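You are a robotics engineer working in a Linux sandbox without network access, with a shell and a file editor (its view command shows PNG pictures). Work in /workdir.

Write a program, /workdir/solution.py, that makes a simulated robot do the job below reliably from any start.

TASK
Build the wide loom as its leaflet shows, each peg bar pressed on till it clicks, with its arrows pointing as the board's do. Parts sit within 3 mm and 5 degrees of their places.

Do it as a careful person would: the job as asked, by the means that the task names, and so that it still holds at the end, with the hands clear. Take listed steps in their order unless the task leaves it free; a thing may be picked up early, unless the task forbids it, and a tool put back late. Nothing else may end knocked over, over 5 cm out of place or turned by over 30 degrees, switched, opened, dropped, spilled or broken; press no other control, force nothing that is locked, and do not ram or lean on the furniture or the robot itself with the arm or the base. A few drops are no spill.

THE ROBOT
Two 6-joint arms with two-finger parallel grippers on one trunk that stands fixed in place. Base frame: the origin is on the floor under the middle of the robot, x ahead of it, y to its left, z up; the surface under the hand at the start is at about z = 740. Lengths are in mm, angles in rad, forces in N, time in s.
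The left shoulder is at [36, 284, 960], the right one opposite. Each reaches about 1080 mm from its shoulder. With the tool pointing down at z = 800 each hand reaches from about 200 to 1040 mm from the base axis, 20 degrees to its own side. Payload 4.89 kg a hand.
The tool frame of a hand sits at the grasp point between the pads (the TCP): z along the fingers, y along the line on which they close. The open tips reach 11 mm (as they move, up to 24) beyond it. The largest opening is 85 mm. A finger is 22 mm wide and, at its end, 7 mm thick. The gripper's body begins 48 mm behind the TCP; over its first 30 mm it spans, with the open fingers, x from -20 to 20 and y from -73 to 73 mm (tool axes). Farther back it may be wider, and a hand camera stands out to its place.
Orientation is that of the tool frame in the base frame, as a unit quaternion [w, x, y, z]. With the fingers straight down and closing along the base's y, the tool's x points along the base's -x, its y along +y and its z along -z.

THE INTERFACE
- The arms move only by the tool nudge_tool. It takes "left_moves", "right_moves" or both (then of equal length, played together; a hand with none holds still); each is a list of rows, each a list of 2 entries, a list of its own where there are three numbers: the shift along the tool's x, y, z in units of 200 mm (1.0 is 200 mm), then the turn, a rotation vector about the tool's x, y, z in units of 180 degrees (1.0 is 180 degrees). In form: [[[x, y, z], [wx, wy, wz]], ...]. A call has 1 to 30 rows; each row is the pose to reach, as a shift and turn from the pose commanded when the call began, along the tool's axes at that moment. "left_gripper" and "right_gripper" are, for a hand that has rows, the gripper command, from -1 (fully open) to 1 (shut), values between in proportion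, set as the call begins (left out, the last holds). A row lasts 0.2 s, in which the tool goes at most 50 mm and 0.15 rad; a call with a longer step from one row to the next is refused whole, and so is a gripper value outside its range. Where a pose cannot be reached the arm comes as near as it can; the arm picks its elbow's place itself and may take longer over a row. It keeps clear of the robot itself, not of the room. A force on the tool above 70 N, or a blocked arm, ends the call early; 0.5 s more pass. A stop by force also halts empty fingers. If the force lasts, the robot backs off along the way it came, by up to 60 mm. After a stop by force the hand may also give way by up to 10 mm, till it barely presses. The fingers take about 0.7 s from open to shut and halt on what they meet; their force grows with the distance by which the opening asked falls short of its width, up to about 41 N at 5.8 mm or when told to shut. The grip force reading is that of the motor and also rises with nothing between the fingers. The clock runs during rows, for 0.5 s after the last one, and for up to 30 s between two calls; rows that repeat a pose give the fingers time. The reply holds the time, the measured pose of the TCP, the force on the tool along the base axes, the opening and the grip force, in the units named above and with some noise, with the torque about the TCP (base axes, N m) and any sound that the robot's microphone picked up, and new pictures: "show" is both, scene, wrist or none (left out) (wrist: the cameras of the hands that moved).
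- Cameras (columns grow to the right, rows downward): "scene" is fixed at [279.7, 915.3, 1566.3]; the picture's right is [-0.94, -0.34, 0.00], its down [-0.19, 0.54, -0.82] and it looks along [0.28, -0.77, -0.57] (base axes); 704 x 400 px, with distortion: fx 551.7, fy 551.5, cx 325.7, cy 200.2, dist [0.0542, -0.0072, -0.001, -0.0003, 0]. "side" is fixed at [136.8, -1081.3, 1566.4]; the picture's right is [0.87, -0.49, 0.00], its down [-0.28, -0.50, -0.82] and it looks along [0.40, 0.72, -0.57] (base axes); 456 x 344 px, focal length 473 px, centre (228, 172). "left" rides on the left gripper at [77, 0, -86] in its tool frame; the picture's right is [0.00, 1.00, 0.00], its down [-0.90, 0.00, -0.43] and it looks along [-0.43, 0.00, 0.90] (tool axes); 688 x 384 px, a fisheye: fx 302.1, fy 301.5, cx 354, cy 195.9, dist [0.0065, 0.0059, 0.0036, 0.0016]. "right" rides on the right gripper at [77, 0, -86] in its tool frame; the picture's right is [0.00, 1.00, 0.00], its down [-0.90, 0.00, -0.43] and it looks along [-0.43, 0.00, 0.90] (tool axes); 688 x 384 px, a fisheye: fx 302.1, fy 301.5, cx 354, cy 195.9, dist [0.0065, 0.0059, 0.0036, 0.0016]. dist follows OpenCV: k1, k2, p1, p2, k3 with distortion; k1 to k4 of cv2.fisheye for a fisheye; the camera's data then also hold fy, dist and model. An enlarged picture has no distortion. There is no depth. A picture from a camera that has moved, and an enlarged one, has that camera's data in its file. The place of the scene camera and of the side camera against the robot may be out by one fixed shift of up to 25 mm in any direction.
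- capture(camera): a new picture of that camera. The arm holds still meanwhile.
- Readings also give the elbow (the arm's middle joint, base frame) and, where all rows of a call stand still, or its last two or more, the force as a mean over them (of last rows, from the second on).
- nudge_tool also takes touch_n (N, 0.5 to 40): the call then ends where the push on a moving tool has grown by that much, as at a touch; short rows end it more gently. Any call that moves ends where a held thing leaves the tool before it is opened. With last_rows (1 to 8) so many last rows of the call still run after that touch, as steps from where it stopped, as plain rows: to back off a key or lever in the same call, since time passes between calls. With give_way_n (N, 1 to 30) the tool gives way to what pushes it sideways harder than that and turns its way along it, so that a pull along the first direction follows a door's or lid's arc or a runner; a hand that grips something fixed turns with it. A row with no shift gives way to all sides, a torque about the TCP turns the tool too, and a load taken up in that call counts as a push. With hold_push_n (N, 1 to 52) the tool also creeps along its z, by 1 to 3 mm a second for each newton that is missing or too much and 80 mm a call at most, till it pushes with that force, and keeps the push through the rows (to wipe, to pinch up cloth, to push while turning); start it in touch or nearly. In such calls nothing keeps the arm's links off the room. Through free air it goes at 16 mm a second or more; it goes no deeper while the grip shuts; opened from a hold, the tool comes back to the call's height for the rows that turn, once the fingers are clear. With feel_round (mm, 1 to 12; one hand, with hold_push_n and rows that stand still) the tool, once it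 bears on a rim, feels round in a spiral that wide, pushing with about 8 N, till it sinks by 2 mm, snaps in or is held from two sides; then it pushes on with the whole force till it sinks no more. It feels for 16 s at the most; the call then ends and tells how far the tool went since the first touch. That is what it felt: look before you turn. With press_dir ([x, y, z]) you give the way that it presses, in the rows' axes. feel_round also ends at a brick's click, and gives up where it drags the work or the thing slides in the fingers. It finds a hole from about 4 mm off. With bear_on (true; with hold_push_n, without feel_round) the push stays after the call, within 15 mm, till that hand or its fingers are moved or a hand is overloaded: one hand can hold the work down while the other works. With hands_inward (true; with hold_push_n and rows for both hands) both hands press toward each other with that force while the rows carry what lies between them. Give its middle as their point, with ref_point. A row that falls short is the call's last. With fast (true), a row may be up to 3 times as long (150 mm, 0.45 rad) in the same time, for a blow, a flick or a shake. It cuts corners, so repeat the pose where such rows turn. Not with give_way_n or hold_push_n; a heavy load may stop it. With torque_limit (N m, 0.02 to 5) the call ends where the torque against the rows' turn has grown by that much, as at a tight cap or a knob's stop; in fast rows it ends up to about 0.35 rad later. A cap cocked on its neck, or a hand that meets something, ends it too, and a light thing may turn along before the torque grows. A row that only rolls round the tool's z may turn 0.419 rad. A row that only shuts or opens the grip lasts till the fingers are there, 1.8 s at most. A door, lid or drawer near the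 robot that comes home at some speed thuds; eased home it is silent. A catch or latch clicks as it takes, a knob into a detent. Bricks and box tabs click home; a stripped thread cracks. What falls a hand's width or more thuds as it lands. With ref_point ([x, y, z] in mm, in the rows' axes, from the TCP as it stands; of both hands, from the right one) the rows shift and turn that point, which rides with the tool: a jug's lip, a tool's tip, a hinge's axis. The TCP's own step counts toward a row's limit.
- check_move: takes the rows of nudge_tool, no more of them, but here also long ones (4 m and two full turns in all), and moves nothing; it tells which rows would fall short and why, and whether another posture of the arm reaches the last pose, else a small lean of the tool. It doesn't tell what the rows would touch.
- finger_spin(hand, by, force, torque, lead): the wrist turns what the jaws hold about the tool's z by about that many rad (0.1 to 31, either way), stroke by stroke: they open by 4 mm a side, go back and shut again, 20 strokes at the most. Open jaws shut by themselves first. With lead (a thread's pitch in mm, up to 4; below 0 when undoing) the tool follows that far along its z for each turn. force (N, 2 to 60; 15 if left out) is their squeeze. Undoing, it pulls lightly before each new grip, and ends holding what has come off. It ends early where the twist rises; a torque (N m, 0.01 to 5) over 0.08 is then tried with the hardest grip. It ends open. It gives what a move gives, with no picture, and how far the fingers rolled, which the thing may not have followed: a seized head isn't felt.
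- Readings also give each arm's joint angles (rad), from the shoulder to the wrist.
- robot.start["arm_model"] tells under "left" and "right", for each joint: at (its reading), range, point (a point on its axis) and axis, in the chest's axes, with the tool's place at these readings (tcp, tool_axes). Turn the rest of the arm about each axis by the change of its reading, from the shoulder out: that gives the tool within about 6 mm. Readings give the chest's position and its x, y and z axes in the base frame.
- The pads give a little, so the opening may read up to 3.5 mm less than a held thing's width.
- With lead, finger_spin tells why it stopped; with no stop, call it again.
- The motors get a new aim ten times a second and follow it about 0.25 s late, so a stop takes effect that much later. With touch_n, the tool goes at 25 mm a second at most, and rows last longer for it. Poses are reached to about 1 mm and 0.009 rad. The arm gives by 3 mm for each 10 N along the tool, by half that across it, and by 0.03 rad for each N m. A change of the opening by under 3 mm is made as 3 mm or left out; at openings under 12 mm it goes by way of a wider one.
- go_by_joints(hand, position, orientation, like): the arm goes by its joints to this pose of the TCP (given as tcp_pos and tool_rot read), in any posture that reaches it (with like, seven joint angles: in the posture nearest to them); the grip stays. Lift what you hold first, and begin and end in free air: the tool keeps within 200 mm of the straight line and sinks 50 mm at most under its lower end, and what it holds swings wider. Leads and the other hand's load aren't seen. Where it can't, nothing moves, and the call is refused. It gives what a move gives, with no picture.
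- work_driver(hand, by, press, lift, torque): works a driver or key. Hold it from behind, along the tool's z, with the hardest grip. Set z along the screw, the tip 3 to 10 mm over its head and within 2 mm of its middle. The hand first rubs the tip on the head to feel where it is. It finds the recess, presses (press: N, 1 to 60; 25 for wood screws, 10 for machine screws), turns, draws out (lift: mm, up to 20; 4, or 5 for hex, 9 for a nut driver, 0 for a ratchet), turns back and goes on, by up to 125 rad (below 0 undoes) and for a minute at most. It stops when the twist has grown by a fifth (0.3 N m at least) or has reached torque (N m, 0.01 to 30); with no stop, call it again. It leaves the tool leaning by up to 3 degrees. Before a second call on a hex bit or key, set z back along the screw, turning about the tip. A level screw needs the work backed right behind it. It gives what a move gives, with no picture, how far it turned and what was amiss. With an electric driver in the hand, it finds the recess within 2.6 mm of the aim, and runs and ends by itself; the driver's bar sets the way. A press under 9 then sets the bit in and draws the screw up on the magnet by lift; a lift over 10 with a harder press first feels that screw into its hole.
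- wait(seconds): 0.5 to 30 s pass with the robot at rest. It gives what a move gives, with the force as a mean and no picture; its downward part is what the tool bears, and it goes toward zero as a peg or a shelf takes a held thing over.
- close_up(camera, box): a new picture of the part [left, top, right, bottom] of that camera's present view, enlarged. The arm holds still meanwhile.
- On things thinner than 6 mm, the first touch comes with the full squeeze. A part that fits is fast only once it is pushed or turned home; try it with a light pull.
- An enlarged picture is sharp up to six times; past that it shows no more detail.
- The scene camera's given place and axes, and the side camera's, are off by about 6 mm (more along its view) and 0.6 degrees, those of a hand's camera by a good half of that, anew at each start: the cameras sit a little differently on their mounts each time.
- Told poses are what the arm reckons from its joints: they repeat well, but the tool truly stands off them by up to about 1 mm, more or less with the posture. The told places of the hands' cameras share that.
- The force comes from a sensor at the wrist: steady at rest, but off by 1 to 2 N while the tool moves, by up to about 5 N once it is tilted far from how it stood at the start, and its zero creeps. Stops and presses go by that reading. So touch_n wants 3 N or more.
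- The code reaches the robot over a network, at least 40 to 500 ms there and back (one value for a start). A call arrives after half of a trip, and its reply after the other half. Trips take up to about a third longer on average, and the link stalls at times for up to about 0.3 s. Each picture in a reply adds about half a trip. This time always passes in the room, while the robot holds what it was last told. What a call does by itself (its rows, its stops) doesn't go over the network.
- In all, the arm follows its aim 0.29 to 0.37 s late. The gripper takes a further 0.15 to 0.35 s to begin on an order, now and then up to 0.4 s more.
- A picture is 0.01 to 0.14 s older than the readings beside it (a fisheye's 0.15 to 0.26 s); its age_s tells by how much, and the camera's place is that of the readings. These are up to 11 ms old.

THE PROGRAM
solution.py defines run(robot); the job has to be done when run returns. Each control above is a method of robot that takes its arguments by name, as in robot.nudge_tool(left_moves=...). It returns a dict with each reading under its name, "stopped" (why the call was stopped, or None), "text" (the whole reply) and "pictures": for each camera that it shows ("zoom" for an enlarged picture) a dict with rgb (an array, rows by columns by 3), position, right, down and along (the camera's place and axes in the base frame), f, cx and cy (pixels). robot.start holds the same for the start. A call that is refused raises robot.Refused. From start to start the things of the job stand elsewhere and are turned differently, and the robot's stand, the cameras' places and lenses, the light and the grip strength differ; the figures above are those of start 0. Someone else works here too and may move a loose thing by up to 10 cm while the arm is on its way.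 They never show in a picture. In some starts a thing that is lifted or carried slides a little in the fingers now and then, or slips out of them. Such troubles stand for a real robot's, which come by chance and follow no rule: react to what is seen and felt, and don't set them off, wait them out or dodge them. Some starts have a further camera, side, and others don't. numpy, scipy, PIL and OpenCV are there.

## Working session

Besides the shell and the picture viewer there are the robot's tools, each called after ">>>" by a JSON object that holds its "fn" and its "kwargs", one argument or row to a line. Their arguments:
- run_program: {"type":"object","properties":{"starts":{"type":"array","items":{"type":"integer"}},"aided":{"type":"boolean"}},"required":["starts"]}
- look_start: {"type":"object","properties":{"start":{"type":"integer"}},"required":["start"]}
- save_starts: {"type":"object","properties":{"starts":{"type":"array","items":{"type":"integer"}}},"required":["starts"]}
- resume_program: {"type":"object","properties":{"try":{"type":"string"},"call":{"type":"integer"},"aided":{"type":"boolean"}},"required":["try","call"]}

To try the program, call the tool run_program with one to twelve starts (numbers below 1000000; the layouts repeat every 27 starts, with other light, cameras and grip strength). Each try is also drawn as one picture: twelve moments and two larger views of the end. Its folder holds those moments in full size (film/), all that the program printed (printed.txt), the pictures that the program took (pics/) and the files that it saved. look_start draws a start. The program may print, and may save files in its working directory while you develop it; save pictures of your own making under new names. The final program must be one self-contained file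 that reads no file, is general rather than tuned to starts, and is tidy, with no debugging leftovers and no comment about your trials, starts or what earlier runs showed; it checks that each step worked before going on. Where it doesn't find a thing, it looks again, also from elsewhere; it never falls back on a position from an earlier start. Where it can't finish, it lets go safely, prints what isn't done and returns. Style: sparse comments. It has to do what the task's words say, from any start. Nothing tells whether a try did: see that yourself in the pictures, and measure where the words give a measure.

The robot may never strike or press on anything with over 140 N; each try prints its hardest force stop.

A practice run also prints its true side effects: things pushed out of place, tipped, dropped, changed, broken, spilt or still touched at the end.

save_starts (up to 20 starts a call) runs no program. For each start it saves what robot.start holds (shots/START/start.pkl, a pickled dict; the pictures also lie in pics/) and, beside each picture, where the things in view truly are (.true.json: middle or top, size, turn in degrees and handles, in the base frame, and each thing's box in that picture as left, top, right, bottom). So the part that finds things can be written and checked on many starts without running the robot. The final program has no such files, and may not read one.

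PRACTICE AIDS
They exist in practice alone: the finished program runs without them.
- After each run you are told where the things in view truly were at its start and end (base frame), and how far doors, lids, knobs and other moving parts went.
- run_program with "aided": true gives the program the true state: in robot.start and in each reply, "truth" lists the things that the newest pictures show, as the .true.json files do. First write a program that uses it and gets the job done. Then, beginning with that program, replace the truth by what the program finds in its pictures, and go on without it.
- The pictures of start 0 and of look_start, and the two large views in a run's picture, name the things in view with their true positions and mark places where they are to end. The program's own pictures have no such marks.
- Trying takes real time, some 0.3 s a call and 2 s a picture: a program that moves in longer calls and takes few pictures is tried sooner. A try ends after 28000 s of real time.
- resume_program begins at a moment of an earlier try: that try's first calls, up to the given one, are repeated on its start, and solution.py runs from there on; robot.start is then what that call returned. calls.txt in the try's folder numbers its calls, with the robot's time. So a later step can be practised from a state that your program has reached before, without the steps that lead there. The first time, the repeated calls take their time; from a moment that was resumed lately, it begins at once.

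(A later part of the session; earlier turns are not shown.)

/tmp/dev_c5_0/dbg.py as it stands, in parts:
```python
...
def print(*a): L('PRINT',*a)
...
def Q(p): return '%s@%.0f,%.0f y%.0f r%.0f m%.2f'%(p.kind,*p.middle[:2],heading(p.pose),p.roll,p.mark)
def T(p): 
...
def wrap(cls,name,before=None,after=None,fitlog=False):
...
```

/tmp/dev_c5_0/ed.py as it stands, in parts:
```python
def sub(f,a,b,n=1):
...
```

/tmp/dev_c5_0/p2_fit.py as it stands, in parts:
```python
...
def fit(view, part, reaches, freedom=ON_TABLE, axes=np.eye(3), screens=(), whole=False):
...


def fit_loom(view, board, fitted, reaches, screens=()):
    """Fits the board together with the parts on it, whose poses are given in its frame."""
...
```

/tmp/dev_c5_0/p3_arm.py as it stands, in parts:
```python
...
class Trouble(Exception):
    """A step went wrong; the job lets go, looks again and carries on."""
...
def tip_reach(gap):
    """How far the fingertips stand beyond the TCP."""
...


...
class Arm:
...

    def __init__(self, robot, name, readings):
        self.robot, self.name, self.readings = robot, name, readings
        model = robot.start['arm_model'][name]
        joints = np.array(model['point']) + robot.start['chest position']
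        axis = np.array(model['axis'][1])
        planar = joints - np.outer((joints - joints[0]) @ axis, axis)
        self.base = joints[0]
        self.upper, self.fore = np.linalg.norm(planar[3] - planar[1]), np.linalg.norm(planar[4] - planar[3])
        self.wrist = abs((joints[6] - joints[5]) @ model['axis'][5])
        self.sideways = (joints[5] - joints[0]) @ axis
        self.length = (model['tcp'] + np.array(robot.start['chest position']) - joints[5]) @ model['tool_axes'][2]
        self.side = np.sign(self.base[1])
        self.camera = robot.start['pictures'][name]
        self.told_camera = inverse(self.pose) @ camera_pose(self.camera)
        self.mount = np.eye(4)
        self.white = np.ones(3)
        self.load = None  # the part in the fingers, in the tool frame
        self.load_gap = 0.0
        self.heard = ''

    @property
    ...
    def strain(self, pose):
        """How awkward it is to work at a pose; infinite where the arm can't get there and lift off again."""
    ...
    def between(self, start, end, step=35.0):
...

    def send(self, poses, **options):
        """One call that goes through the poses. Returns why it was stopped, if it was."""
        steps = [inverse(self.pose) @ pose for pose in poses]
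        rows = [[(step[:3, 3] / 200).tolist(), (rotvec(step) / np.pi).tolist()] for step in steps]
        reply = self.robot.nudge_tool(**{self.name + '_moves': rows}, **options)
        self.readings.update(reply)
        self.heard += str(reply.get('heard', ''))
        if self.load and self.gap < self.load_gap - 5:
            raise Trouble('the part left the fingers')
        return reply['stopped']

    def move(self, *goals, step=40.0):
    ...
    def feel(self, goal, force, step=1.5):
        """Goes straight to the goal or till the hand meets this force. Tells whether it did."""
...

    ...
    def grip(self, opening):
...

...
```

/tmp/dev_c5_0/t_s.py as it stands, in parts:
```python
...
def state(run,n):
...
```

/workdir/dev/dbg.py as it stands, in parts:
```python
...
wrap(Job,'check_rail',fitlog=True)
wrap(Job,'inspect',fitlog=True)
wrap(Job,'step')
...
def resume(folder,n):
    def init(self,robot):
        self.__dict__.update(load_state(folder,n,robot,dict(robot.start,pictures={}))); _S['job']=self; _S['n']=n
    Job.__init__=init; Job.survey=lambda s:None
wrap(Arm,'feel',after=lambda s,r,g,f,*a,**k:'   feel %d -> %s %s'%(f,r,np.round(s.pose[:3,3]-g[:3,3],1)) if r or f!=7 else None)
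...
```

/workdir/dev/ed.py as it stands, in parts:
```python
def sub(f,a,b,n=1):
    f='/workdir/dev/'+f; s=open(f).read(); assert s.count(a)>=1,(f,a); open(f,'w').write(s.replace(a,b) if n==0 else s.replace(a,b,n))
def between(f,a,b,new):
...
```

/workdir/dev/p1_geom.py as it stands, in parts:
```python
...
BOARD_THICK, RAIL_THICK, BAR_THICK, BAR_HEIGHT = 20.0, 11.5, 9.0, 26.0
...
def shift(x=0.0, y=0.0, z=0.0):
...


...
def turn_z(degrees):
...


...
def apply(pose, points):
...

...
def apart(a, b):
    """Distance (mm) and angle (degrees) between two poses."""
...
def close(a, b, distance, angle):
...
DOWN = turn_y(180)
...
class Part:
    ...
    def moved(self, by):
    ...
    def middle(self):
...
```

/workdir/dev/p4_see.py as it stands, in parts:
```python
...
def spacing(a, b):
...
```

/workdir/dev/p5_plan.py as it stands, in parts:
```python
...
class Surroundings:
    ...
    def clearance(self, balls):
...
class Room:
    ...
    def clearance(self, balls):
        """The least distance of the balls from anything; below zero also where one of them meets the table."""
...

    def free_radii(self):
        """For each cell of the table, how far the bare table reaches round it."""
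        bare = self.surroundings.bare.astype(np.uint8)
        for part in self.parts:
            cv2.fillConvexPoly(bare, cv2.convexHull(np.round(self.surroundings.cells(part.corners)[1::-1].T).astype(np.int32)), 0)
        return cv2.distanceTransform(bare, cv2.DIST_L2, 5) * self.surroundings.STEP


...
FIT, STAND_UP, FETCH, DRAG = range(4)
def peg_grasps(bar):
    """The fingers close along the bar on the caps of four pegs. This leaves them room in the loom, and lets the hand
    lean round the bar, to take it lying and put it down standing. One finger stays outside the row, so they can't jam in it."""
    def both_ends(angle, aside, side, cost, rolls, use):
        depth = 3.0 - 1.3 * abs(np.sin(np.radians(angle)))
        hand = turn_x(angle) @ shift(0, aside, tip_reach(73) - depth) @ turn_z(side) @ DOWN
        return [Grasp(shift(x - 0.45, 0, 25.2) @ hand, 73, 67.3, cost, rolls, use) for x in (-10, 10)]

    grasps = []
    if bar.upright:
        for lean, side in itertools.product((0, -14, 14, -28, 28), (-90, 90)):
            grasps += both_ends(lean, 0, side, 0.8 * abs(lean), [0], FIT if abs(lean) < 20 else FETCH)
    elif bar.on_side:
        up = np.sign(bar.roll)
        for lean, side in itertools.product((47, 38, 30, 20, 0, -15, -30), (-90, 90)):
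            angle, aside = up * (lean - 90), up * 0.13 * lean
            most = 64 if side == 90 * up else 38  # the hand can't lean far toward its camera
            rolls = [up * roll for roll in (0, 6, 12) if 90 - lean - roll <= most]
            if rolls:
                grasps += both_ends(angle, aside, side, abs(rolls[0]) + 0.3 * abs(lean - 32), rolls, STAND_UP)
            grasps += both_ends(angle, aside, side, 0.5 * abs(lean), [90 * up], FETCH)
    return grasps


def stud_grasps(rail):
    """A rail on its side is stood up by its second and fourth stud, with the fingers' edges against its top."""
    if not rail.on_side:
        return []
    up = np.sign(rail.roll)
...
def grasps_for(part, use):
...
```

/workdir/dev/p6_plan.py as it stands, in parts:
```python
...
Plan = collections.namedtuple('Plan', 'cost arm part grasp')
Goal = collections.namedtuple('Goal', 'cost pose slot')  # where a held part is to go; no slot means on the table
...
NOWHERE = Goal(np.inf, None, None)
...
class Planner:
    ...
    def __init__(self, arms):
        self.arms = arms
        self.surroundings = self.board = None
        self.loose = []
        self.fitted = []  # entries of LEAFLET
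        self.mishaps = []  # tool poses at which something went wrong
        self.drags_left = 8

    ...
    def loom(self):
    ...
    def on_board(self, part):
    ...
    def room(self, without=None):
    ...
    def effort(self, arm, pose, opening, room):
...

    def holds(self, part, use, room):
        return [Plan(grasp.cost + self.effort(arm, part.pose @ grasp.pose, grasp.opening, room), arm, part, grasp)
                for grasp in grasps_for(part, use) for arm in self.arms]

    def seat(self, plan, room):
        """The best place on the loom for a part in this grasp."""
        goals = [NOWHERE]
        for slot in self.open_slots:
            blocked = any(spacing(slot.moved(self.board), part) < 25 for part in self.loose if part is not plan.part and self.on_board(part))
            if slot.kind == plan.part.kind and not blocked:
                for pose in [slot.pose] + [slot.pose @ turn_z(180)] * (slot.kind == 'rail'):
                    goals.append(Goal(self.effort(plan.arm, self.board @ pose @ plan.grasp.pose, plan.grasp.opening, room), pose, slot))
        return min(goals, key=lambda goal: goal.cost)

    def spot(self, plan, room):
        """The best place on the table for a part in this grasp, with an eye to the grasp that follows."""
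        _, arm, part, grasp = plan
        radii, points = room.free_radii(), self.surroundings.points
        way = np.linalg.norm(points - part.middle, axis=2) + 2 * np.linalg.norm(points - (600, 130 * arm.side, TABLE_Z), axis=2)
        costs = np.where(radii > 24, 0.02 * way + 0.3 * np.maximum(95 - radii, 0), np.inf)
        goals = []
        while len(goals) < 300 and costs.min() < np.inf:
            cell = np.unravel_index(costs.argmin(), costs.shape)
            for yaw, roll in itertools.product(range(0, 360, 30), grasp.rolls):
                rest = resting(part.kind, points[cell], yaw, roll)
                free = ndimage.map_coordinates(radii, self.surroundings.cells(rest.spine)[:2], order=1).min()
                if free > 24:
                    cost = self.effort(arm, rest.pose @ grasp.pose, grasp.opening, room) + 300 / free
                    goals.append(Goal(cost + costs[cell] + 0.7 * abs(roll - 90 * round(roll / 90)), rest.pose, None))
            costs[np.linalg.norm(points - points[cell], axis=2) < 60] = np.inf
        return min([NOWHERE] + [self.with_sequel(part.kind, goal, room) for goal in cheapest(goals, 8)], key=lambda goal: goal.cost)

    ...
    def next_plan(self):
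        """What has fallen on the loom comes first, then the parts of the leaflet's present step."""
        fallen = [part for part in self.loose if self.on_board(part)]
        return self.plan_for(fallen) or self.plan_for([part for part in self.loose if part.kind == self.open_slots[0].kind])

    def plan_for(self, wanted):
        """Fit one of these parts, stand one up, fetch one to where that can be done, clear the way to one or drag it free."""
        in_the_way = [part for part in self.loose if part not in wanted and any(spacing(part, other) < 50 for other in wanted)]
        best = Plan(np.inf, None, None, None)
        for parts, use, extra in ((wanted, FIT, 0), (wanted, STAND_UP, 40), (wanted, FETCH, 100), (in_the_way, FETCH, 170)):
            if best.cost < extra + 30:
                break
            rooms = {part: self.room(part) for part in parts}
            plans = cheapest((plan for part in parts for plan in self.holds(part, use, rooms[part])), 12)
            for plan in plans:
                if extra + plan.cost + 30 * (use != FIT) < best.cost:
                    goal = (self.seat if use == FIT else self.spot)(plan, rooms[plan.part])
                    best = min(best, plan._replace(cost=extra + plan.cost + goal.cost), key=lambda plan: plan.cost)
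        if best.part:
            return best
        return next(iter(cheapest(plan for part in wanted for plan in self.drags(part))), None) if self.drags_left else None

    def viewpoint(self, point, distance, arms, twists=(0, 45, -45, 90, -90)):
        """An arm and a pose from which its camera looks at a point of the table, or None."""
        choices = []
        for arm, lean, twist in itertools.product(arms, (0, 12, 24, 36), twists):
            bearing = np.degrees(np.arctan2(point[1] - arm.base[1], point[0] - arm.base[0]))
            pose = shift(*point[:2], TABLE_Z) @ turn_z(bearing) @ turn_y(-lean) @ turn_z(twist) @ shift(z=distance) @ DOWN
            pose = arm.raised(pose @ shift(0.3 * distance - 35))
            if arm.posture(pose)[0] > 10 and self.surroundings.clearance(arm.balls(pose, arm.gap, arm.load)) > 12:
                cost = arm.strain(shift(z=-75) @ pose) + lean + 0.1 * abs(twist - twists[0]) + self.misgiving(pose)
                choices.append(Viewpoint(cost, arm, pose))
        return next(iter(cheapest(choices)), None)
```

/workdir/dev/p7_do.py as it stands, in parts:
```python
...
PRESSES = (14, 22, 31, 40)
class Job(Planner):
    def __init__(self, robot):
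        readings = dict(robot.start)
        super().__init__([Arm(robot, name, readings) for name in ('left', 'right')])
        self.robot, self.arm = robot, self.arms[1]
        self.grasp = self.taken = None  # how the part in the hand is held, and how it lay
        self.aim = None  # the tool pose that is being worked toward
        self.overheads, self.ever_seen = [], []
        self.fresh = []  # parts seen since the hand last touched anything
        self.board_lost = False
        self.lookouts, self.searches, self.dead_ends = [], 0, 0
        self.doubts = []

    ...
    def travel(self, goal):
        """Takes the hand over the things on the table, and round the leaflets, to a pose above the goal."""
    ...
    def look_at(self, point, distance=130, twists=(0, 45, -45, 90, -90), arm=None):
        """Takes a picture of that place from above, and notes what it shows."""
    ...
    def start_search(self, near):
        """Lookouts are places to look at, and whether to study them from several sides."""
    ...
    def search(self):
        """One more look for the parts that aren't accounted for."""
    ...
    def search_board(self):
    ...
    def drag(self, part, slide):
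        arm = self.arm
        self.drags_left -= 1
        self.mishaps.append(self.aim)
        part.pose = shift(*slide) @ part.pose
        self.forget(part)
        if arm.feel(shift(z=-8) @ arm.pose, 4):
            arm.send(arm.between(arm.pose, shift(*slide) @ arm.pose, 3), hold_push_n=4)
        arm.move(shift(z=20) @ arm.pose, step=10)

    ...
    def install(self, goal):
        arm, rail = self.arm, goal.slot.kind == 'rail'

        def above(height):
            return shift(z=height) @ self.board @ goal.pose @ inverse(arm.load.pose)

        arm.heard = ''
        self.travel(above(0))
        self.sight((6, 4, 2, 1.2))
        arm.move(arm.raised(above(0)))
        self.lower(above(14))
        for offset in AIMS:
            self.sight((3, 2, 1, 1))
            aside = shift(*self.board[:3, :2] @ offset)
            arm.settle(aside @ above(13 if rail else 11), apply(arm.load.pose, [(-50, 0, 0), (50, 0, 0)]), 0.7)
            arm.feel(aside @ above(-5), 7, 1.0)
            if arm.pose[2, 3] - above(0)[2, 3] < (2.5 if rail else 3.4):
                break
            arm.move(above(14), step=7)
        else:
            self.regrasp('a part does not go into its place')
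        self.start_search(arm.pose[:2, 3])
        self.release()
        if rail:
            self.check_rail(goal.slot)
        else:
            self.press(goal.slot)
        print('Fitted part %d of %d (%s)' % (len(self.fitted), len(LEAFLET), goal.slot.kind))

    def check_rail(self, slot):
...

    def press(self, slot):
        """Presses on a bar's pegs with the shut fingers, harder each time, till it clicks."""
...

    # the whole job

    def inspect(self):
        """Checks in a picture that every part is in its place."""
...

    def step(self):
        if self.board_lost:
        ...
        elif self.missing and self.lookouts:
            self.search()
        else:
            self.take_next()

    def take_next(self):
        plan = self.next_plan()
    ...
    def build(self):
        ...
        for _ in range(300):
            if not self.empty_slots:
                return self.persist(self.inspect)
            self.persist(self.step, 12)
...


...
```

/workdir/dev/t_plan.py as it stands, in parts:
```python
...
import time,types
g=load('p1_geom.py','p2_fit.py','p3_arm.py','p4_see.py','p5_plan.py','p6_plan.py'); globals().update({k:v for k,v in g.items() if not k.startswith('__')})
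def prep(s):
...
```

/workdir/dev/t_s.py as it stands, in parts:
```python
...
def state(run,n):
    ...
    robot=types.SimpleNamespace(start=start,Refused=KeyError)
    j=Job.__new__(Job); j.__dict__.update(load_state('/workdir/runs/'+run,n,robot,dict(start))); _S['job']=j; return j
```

View /workdir/pics/a.png

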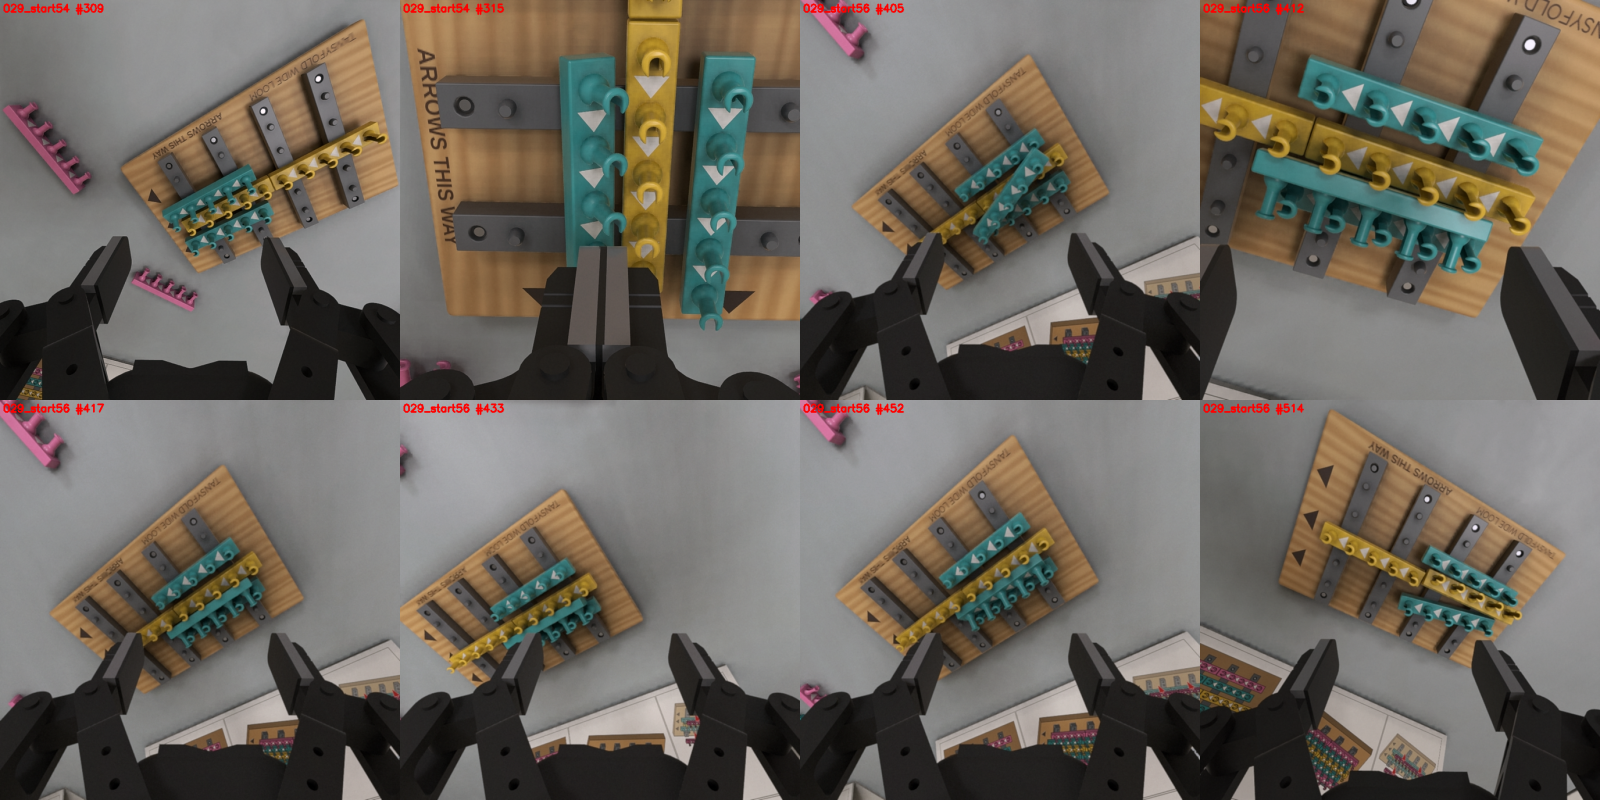

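```bash
cd /workdir; cp -r dev /tmp/dev_c5_1; grep -h heard runs/029*/log.txt runs/025*/log.txt | awk '{$1="";$2="";print}' | sort | uniq -c; cat > /tmp/e.py <<'E'
import sys; sys.path.insert(0,'/workdir/dev')
from ed import *
between('p5_plan.py',"""    grasps = []
    if bar.upright:""","""        up = np.sign(bar.roll)""","""    grasps = []
    if bar.on_side:
""")
sub('p5_plan.py',"""        up = np.sign(bar.roll)
        for lean, side in itertools.product((47,""","""        for lean, side in itertools.product((47,""")
sub('p5_plan.py',"""    grasps = []
    if bar.on_side:""","""    grasps, up = [], np.sign(bar.roll)
    if bar.on_side:""")
sub('p5_plan.py',"""[90 * up], FETCH)
    return grasps
""","""[90 * up], FETCH)
    elif abs(bar.roll) < 90:
        for lean, aside, side in itertools.product((0, -14, 14, -28, 28), (0, -6, 6), (-90, 90)):
            angle = lean if bar.upright else lean - bar.roll
            use = FIT if bar.upright and not aside and abs(lean) < 20 else FETCH
            grasps += both_ends(angle, aside, side, 0.8 * abs(lean) + 3 * abs(aside), [90 * up * (abs(angle) > 45)], use)
    return grasps
""")
sub('p5_plan.py',"""    def free_radii(self):""","""    def catches(self, pose, width):
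        \"\"\"Whether fingers that close to this width get anything between their tips.\"\"\"
        points = [(x, y * (width + 6), tip_reach(width) - 1) for x in (-9, 0, 9) for y in np.linspace(-0.5, 0.5, 11)]
        return self.clearance(np.pad(apply(pose, points), ((0, 0), (0, 1)))) <= 0

    def free_radii(self):""")
between('p6_plan.py',"    def holds(","    def spot(","""    def holds(self, part, use, room):
        plans, fallen = [], self.on_board(part)
        for grasp in grasps_for(part, use):
            pose = part.pose @ grasp.pose
            cost = grasp.cost + 400 * (fallen and room.catches(pose, grasp.width))
            plans += [Plan(cost + self.effort(arm, pose, grasp.opening, room), arm, part, grasp) for arm in self.arms]
        return plans

    def clear_slots(self, mover=None):
        fallen = [part for part in self.loose if part is not mover and self.on_board(part)]
        return [slot for slot in self.open_slots if all(spacing(slot.moved(self.board), part) >= 25 for part in fallen)]

    def seat(self, plan, room):
        \"\"\"The best place on the loom for a part in this grasp.\"\"\"
        goals = [NOWHERE]
        for slot in self.clear_slots(plan.part):
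            if slot.kind == plan.part.kind:
                for pose in [slot.pose] + [slot.pose @ turn_z(180)] * (slot.kind == 'rail'):
                    goals.append(Goal(self.effort(plan.arm, self.board @ pose @ plan.grasp.pose, plan.grasp.opening, room), pose, slot))
        return min(goals, key=lambda goal: goal.cost)

""")
between('p6_plan.py',"        fallen = [part for part in self.loose if self.on_board(part)]\n        return self.plan_for","    def plan_for","""        fallen = [part for part in self.loose if self.on_board(part)]
        kinds = [slot.kind for slot in self.clear_slots()]
        return self.plan_for(fallen) or self.plan_for([part for part in self.loose if part.kind in kinds])

""")
between('p6_plan.py',"        if best.part:\n","    def viewpoint","""        if best.cost > 400 and self.dragged < 8:
            drags = [plan._replace(cost=plan.cost + 300 + 100 * self.dragged) for part in wanted for plan in self.drags(part)]
            best = min([best] + drags, key=lambda plan: plan.cost)
        return best if best.part else None

""")
sub('p6_plan.py',"self.drags_left = 8","self.dragged = 0")
sub('p7_do.py',"self.drags_left -= 1","self.dragged += 1")
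# sounds
sub('p3_arm.py',"""    def __init__(self, robot, name, readings):
        self.robot, self.name, self.readings = robot, name, readings""","""    def __init__(self, robot, name, readings, heard):
        self.robot, self.name, self.readings, self.heard = robot, name, readings, heard""")
sub('p3_arm.py',"        self.heard = ''\n","")
sub('p3_arm.py',"self.heard += str(reply.get('heard', ''))","self.listen(reply)",0)
sub('p3_arm.py',"    def send(self","""    def listen(self, reply):
        self.heard.update({sound: str(reply.get('heard')).count(sound) for sound in ('snap', 'pop')})

    def send(self""")
sub('p7_do.py',"""        readings = dict(robot.start)
        super().__init__([Arm(robot, name, readings) for name in ('left', 'right')])""","""        readings, self.heard = dict(robot.start), collections.Counter()
        super().__init__([Arm(robot, name, readings, self.heard) for name in ('left', 'right')])""")
sub('p7_do.py',"        arm.heard = ''\n","        self.heard['snap'] = 0\n")
sub('p7_do.py',"""        else:
            self.press(goal.slot)
""","""        elif not self.press(goal.slot):
            self.doubts.append('a %s bar did not click' % goal.slot.kind)
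""")
between('p7_do.py',"    def press(self, slot):","    # the whole job","""    def press_poses(self, slot):
        return [self.board @ slot.pose @ shift(-0.5, 0, BAR_HEIGHT + tip_reach(0)) @ turn_z(side) @ DOWN for side in (-90, 90)]

    def press(self, slot):
        \"\"\"Presses on a bar's pegs with the shut fingers, harder each time, till it clicks. Tells whether it did.\"\"\"
        arm, heard = self.arm, self.heard
        top = min(self.press_poses(slot), key=lambda pose: apart(pose, arm.pose)[1])
        if not heard['snap']:
            arm.move(shift(z=20) @ top)
            arm.grip(0)
            touched = arm.feel(shift(z=-8) @ top, 7, 2.0)
            if not heard['snap'] and not (touched and -2.5 < arm.pose[2, 3] - top[2, 3] < 4):
                raise Trouble('a bar does not sit on its studs')
        self.fitted.append(slot)
        for force in PRESSES:
            if not heard['snap']:
                arm.feel(shift(z=-6 - 0.45 * force) @ top, force)
        for peg in (0, -20, 20):
            if not heard['snap']:
                arm.move(shift(z=10) @ arm.pose, top @ shift(0, peg, -10))
                arm.feel(top @ shift(0, peg, 10), 10)
                arm.send([arm.pose] * 12, hold_push_n=52)
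                arm.move(shift(z=25) @ arm.pose, step=10)
        arm.move(shift(z=25) @ top, step=10)
        return heard['snap'] > 0

    def mend(self):
        \"\"\"After bars were heard to pop off: those seen out of place count as loose; failing that, all are pressed on again.\"\"\"
        bars = [slot for slot in self.fitted if slot.kind != 'rail']
        displaced = [slot for slot in self.misplaced() if slot in bars]
        for slot in displaced or bars[::-1]:
            if self.heard['pop']:
                self.heard['pop'] -= 1
                self.fitted.remove(slot)
                self.start_search(slot.moved(self.board).middle[:2])
                if not displaced:
                    arm, top = min(itertools.product(self.arms, self.press_poses(slot)), key=lambda way: way[0].strain(way[1]))
                    self.use(arm)
                    self.travel(top)
                    self.heard['snap'] = 0
                    self.heard['pop'] += not self.press(slot)
        if self.heard['pop'] and not displaced:
            self.heard['pop'] = 0
            self.doubts.append('a bar may have come loose')

""")
between('p7_do.py',"    def inspect(self):","    def step(self):","""    def misplaced(self):
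        \"\"\"The fitted parts that a new picture doesn't show in their places, the worst first.\"\"\"
        if self.board_lost:
            self.search_board()
        overhead = self.look_at(self.board[:2, 3], 170)
        if not overhead or self.board_lost:
            raise Trouble('the loom was not seen')
        self.board = fit_loom(overhead.view, self.board, self.fitted, (4, 2, 1))[0]
        parts, scores = self.loom[1:], {}
        for slot, part in zip(self.fitted, parts):
            screens = [bar.corners for bar in parts if bar.kind != 'rail' and bar is not part]
            pose, agreement, _ = fit(overhead.view, part, (3, 2, 1), screens=screens)
            scores[slot] = agreement if close(pose, part.pose, 3, 5) else 0.0
        return sorted((slot for slot in scores if scores[slot] < 0.4), key=scores.get)

    def inspect(self):
        self.doubts += ['a %s part is not seen to be in its place' % slot.kind for slot in self.misplaced()]

""")
sub('p7_do.py',"""            self.search()
        else:
            self.take_next()""","""            self.search()
        elif self.heard['pop'] and not any(map(self.on_board, self.loose)):
            self.mend()
        else:
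            self.take_next()""")
sub('p7_do.py',"            if not self.empty_slots:\n","            if not self.empty_slots and not self.heard['pop']:\n")
sub('dbg.py',"wrap(Job,'inspect',fitlog=True)","wrap(Job,'misplaced',fitlog=True,after=lambda s,r:'MISPLACED %s'%[(x.kind,x.pose[:2,3]) for x in r])\nwrap(Job,'mend',before=lambda s:'MEND %s'%s.heard)")
sub('dbg.py',"_S['job']=self; _S['n']=n\n","_S['job']=self; _S['n']=n; upgrade(self)\n")
open('/workdir/dev/dbg.py','a').write("""
def upgrade(j):
    j.__dict__.setdefault('dragged',0); j.__dict__.setdefault('heard',collections.Counter())
    for a in j.arms: a.heard=j.heard
""")
sub('t_s.py',"_S['job']=j; return j","_S['job']=j; upgrade(j); return j")
E
python3 /tmp/e.py; cat > /tmp/a.py <<'E'
exec(open('/workdir/dev/t_s.py').read())
for run,n in (('029_start54',311),('029_start56',419),('029_start56',435),('029_start56',454),('029_start56',500),('024_start1',349)):
    j=state(run,n)
    t=time.time(); p=j.next_plan(); print(run,n,'%.1fs'%(time.time()-t), p and (round(p.cost),p.arm.name,Q(p.part),p.grasp.use,round(p.grasp.width),p.grasp.rolls,p.grasp.slide,T(p.part.pose@p.grasp.pose)))
E
python3 /tmp/a.py
```

```text
      2   heard pop
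    194   heard snap
      2   heard thud
029_start54 311 1.2s (175, 'right', 'teal@578,-159 y-34 r-25 m4.00', 2, 67, [np.float64(-0.0)], None, '[588 -162 811 lean 14]')
029_start56 419 2.5s (343, 'left', 'teal@699,11 y94 r70 m4.00', 3, 0, [], array([-4.81671959, 69.83408346,  0.        ]), '[709 3 826 lean 0]')
029_start56 435 8.3s (323, 'left', 'teal@698,13 y-86 r-72 m4.00', 3, 0, [], array([19.95543168,  1.33444616,  0.        ]), '[709 14 825 lean 0]')
029_start56 454 1.2s (143, 'left', 'teal@694,14 y-86 r-46 m4.00', 2, 67, [np.float64(-90.0)], None, '[700 5 816 lean 14]')
029_start56 500 8.6s (324, 'left', 'teal@694,14 y-86 r-62 m4.00', 3, 0, [], array([44.88584766,  3.20322958,  0.        ]), '[704 14 828 lean 0]')
024_start1 349 2.3s (336, 'left', 'yellow@600,38 y70 r90 m4.00', 3, 0, [], array([15.19384698, 42.3573726 ,  0.        ]), '[592 40 803 lean 0]')
```

```bash
cd /workdir && ls && ls dev && cat mk.sh && cat dev/res.py && cat dev/dbg.py && cat dev/drop.py && wc -l dev/p*_*.py
```

```text
__pycache__
dev
ev.sh
mk.sh
mont.py
pics
runs
shots
solution.py
start0
tr.py
cal2.pkl
dbg.py
drop.py
e1.py
e2.py
e3.py
e4.py
e5.py
e6.py
e7.py
e8.py
ed.py
ex0.py
p1_geom.py
p2_fit.py
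p3_arm.py
p4_see.py
p5_plan.py
p6_plan.py
p7_do.py
res.py
show.py
st.py
t_cal.py
t_col.py
t_data.py
t_dbg.py
t_geo.py
t_geo2.py
t_geo3.py
t_loc.py
t_loc2.py
t_mask.py
t_plan.py
t_rail.py
t_rail2.py
t_rails.py
t_reg.py
t_s.py
t_see.py
t_see2.py
t_srv.py
t_sur.py
t_v.py
util.py
#!/bin/bash
cd /workdir; cat dev/p[1-9]_*.py "${@/#/dev/}" > solution.py; python3 -m py_compile solution.py && wc -l solution.py

resume('/workdir/runs/024_start25',178)
Job.drags_left=8
_i2=Job.install
def install(self,goal):
    _i2(self,goal)
    if len(self.fitted)>=4: raise Stuck('test over')
Job.install=install
_t2=Job.topple
def topple(self,part):
    _S['top']=_S.get('top',0)+1
    if _S['top']>4: raise Stuck('test over')
    _t2(self,part)
Job.topple=topple


# ---- dev only
import traceback, pickle, time
_log=open('log.txt','w'); _S={'job':None,'pic':0,'n':0}
_print=print
def print(*a): L('PRINT',*a)
def L(*a):
    j=_S['job']; _print('%6.1f #%d'%(j.arm.readings['clock'] if j else 0,_S['n']),*a,file=_log,flush=True)
def P(p): return '(%.1f %.1f %.1f | %.1f %.1f %.1f)'%(*p[:3,3],*np.degrees(rotvec(p)))
def Q(p): return '%s@%.0f,%.0f y%.0f r%.0f m%.2f'%(p.kind,*p.middle[:2],heading(p.pose),p.roll,p.mark)
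def T(p): 
    return '[%.0f %.0f %.0f lean %.0f]'%(*p[:3,3],np.degrees(np.arccos(np.clip(-p[2,2],-1,1))))
_fit=fit_together
def fit_together(ss,*a,**k):
    r=_fit(ss,*a,**k)
    if _S.get('fitlog'): L('   fit',ss[0].part.kind,P(inverse(ss[0].part.pose)@r[0]),'%.2f'%r[1],r[2])
    return r
_locate=locate
def locate(*a):
    t=time.time(); r=_locate(*a); L('LOCATE',a[1],r and '%s z%.0f pitch %.0f'%(Q(r),r.middle[2]-740,np.degrees(np.arcsin(r.pose[2,0]))),'%.1fs'%(time.time()-t)); return r
def wrap(cls,name,before=None,after=None,fitlog=False):
    f=getattr(cls,name)
    def g(self,*a,**k):
        if before: L(before(self,*a,**k))
        old=_S.get('fitlog'); _S['fitlog']=fitlog or (old and cls is Arm)
        try: r=f(self,*a,**k)
        except Exception as e:
            if not getattr(e,'seen',0): L('!!',name,type(e).__name__,str(e)[:300]); e.seen=1
            raise
        finally: _S['fitlog']=old
        if after:
            m=after(self,r,*a,**k)
            if m: L(m)
        return r
    setattr(cls,name,g)
class Counting:
    def __init__(s,r): s.r=r; s.start=r.start; s.Refused=r.Refused
    def __getattr__(s,n):
        f=getattr(s.r,n)
        def g(**k):
            _S['n']+=1; r=f(**k)
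            if r.get('truth'): _S['truth']=r['truth']
            if r.get('heard'): L('   heard',r['heard'])
            if r.get('stopped') and 'touch_n' not in k: L('   STOP',r['stopped'][:60],np.round(r[_S['job'].arm.name+'_tcp_pos']))
            return r
        return g
wrap(Job,'survey',after=lambda s,r:'survey board %s missing %s mounts %s'%(P(s.board),dict(s.missing),[P(a.mount) for a in s.arms]))
wrap(Job,'look_at',after=lambda s,r,p,*a,**k:'look %s %s %s loose %d miss %s'%(np.round(p),s.arm.name,T(s.arm.pose) if r else None,len(s.loose),dict(s.missing)))
wrap(Job,'forget',before=lambda s,p:'FORGET '+Q(p))
wrap(Job,'pick',before=lambda s,p:'PICK %s %s use %d cost %.0f %s'%(p.arm.name,Q(p.part),p.grasp.use,p.cost,T(p.part.pose@p.grasp.pose)),after=lambda s,r,p:'   gap %.1f/%.1f'%(s.arm.gap,p.grasp.width),fitlog=True)
wrap(Job,'put_down',before=lambda s,r:'PUT %s %s'%(Q(r),T(r.pose@inverse(s.arm.load.pose))))
wrap(Job,'install',before=lambda s,g:'INSTALL %s %s'%(g.slot.kind,g.slot.pose[:2,3]))
wrap(Job,'sight',fitlog=True)
wrap(Job,'press',before=lambda s,slot:'   press')
wrap(Job,'check_rail',fitlog=True)
wrap(Job,'misplaced',fitlog=True,after=lambda s,r:'MISPLACED %s'%[(x.kind,x.pose[:2,3]) for x in r])
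wrap(Job,'mend',before=lambda s:'MEND %s'%s.heard)
wrap(Job,'step')
import io,os
class Pk(pickle.Pickler):
    def persistent_id(s,o):
        if isinstance(o,Counting): return 'robot'
        if isinstance(o,(Surroundings,Overhead)):
            if not hasattr(o,'tag'):
                _S['tags']=_S.get('tags',0)+1; o.tag='big%d.pkl'%_S['tags']
                d=dict(o.__dict__)
                if 'view' in d: d.pop('view'); d.pop('colours'); d.pop('rgb')
                pickle.dump((type(o).__name__,d),open(o.tag,'wb'))
            return o.tag
        if isinstance(o,Shape): return ('shape',[k for k,v in SHAPES.items() if v is o][0])
        if isinstance(o,Part) and any(o is x for x in LEAFLET): return ('slot',LEAFLET.index(o))
        if isinstance(o,type) and o.__name__ in ('Part','Arm','Grasp'): return ('class',o.__name__)
        if isinstance(o,dict) and 'pictures' in o: return 'readings'
def load_state(folder,n,robot,readings):
    class U(pickle.Unpickler):
        def persistent_load(s,k):
            if k=='robot': return robot
            if k=='readings': return readings
            if isinstance(k,str):
                c,d=pickle.load(open(folder+'/'+k,'rb')); o=globals()[c].__new__(globals()[c]); o.__dict__.update(d); del o.tag; return o
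            return SHAPES[k[1]] if k[0]=='shape' else LEAFLET[k[1]] if k[0]=='slot' else globals()[k[1]]
    return U(open(folder+'/s%04d.pkl'%n,'rb')).load()
_step=Job.step
def step(self):
    Pk(open('s%04d.pkl'%_S['n'],'wb')).dump(self.__dict__); return _step(self)
Job.step=step
def resume(folder,n):
    def init(self,robot):
        self.__dict__.update(load_state(folder,n,robot,dict(robot.start,pictures={}))); _S['job']=self; _S['n']=n; upgrade(self)
    Job.__init__=init; Job.survey=lambda s:None
wrap(Arm,'feel',after=lambda s,r,g,f,*a,**k:'   feel %d -> %s %s'%(f,r,np.round(s.pose[:3,3]-g[:3,3],1)) if r or f!=7 else None)
_view=Arm.view
def view(self,*a,**k):
    v=_view(self,*a,**k); _S['pic']+=1
    pickle.dump(dict({k:x for k,x in v.__dict__.items() if k not in('rgb','hidden')},jpg=cv2.imencode('.png',np.clip(v.rgb,0,255).astype(np.uint8))[1],truth=_S.get('truth'),tool=self.pose,gap=self.gap,load=(self.load.kind,self.load.pose) if self.load else None,board=_S['job'].board,fitted=[LEAFLET.index(x) for x in _S['job'].fitted],loose=[(p.kind,p.pose) for p in _S['job'].loose]),open('v%04d.pkl'%_S['n'],'wb'))
    return v
Arm.view=view
_init=Job.__init__
def init(self,robot): _init(self,robot); _S['job']=self
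Job.__init__=init
_run=run
def run(robot):
    try: _run(Counting(robot))
    except Exception: L(traceback.format_exc()); raise
    L('END fitted',len(_S['job'].fitted)); _print('fitted',len(_S['job'].fitted),_S['job'].doubts)
wrap(Arm,'settle',after=lambda s,r,g,pts,w:'   settle %s'%np.round((apply(s.pose,pts)-apply(g,pts)).ravel(),1))

def upgrade(j):
    j.__dict__.setdefault('dragged',0); j.__dict__.setdefault('heard',collections.Counter())
    for a in j.arms: a.heard=j.heard

# ---- dev only: lets go on the way on purpose, to exercise the recovery
_install=Job.install
def install(self,goal):
    if 'rng' not in _S:
        _S['rng']=np.random.default_rng(int(abs(self.robot.start['left_tcp_pos'][0]*100+self.robot.start['right_tcp_pos'][1]*10))+5); _S['next']=6
    r=_S['rng']
    if len(self.fitted)>=_S['next']:
        _S['next']=len(self.fitted)+1; arm=self.arm
        end=self.board@goal.pose@inverse(arm.load.pose); a,b=arm.raised(arm.pose),arm.raised(end)
        path=arm.between(a,b,10); on=[p for p in path if (np.abs(apply(inverse(self.board),p[:3,3])[:2])<(160,120)).all()] or path[-1:]
        self.travel(on[int(r.random()*len(on))]); L('DROP',len(self.fitted),arm.load.kind,np.round(apply(inverse(self.board),arm.held.middle)))
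        self.robot.nudge_tool(**{arm.name+'_moves':[[[0,0,0],[0,0,0]]],arm.name+'_gripper':-1})
        arm.send([arm.pose],**{arm.name+'_gripper':1}); arm.send([arm.pose]*3)
    _install(self,goal)
Job.install=install
  216 dev/p1_geom.py
  205 dev/p2_fit.py
  197 dev/p3_arm.py
  294 dev/p4_see.py
  143 dev/p5_plan.py
  149 dev/p6_plan.py
  491 dev/p7_do.py
 1695 total
```

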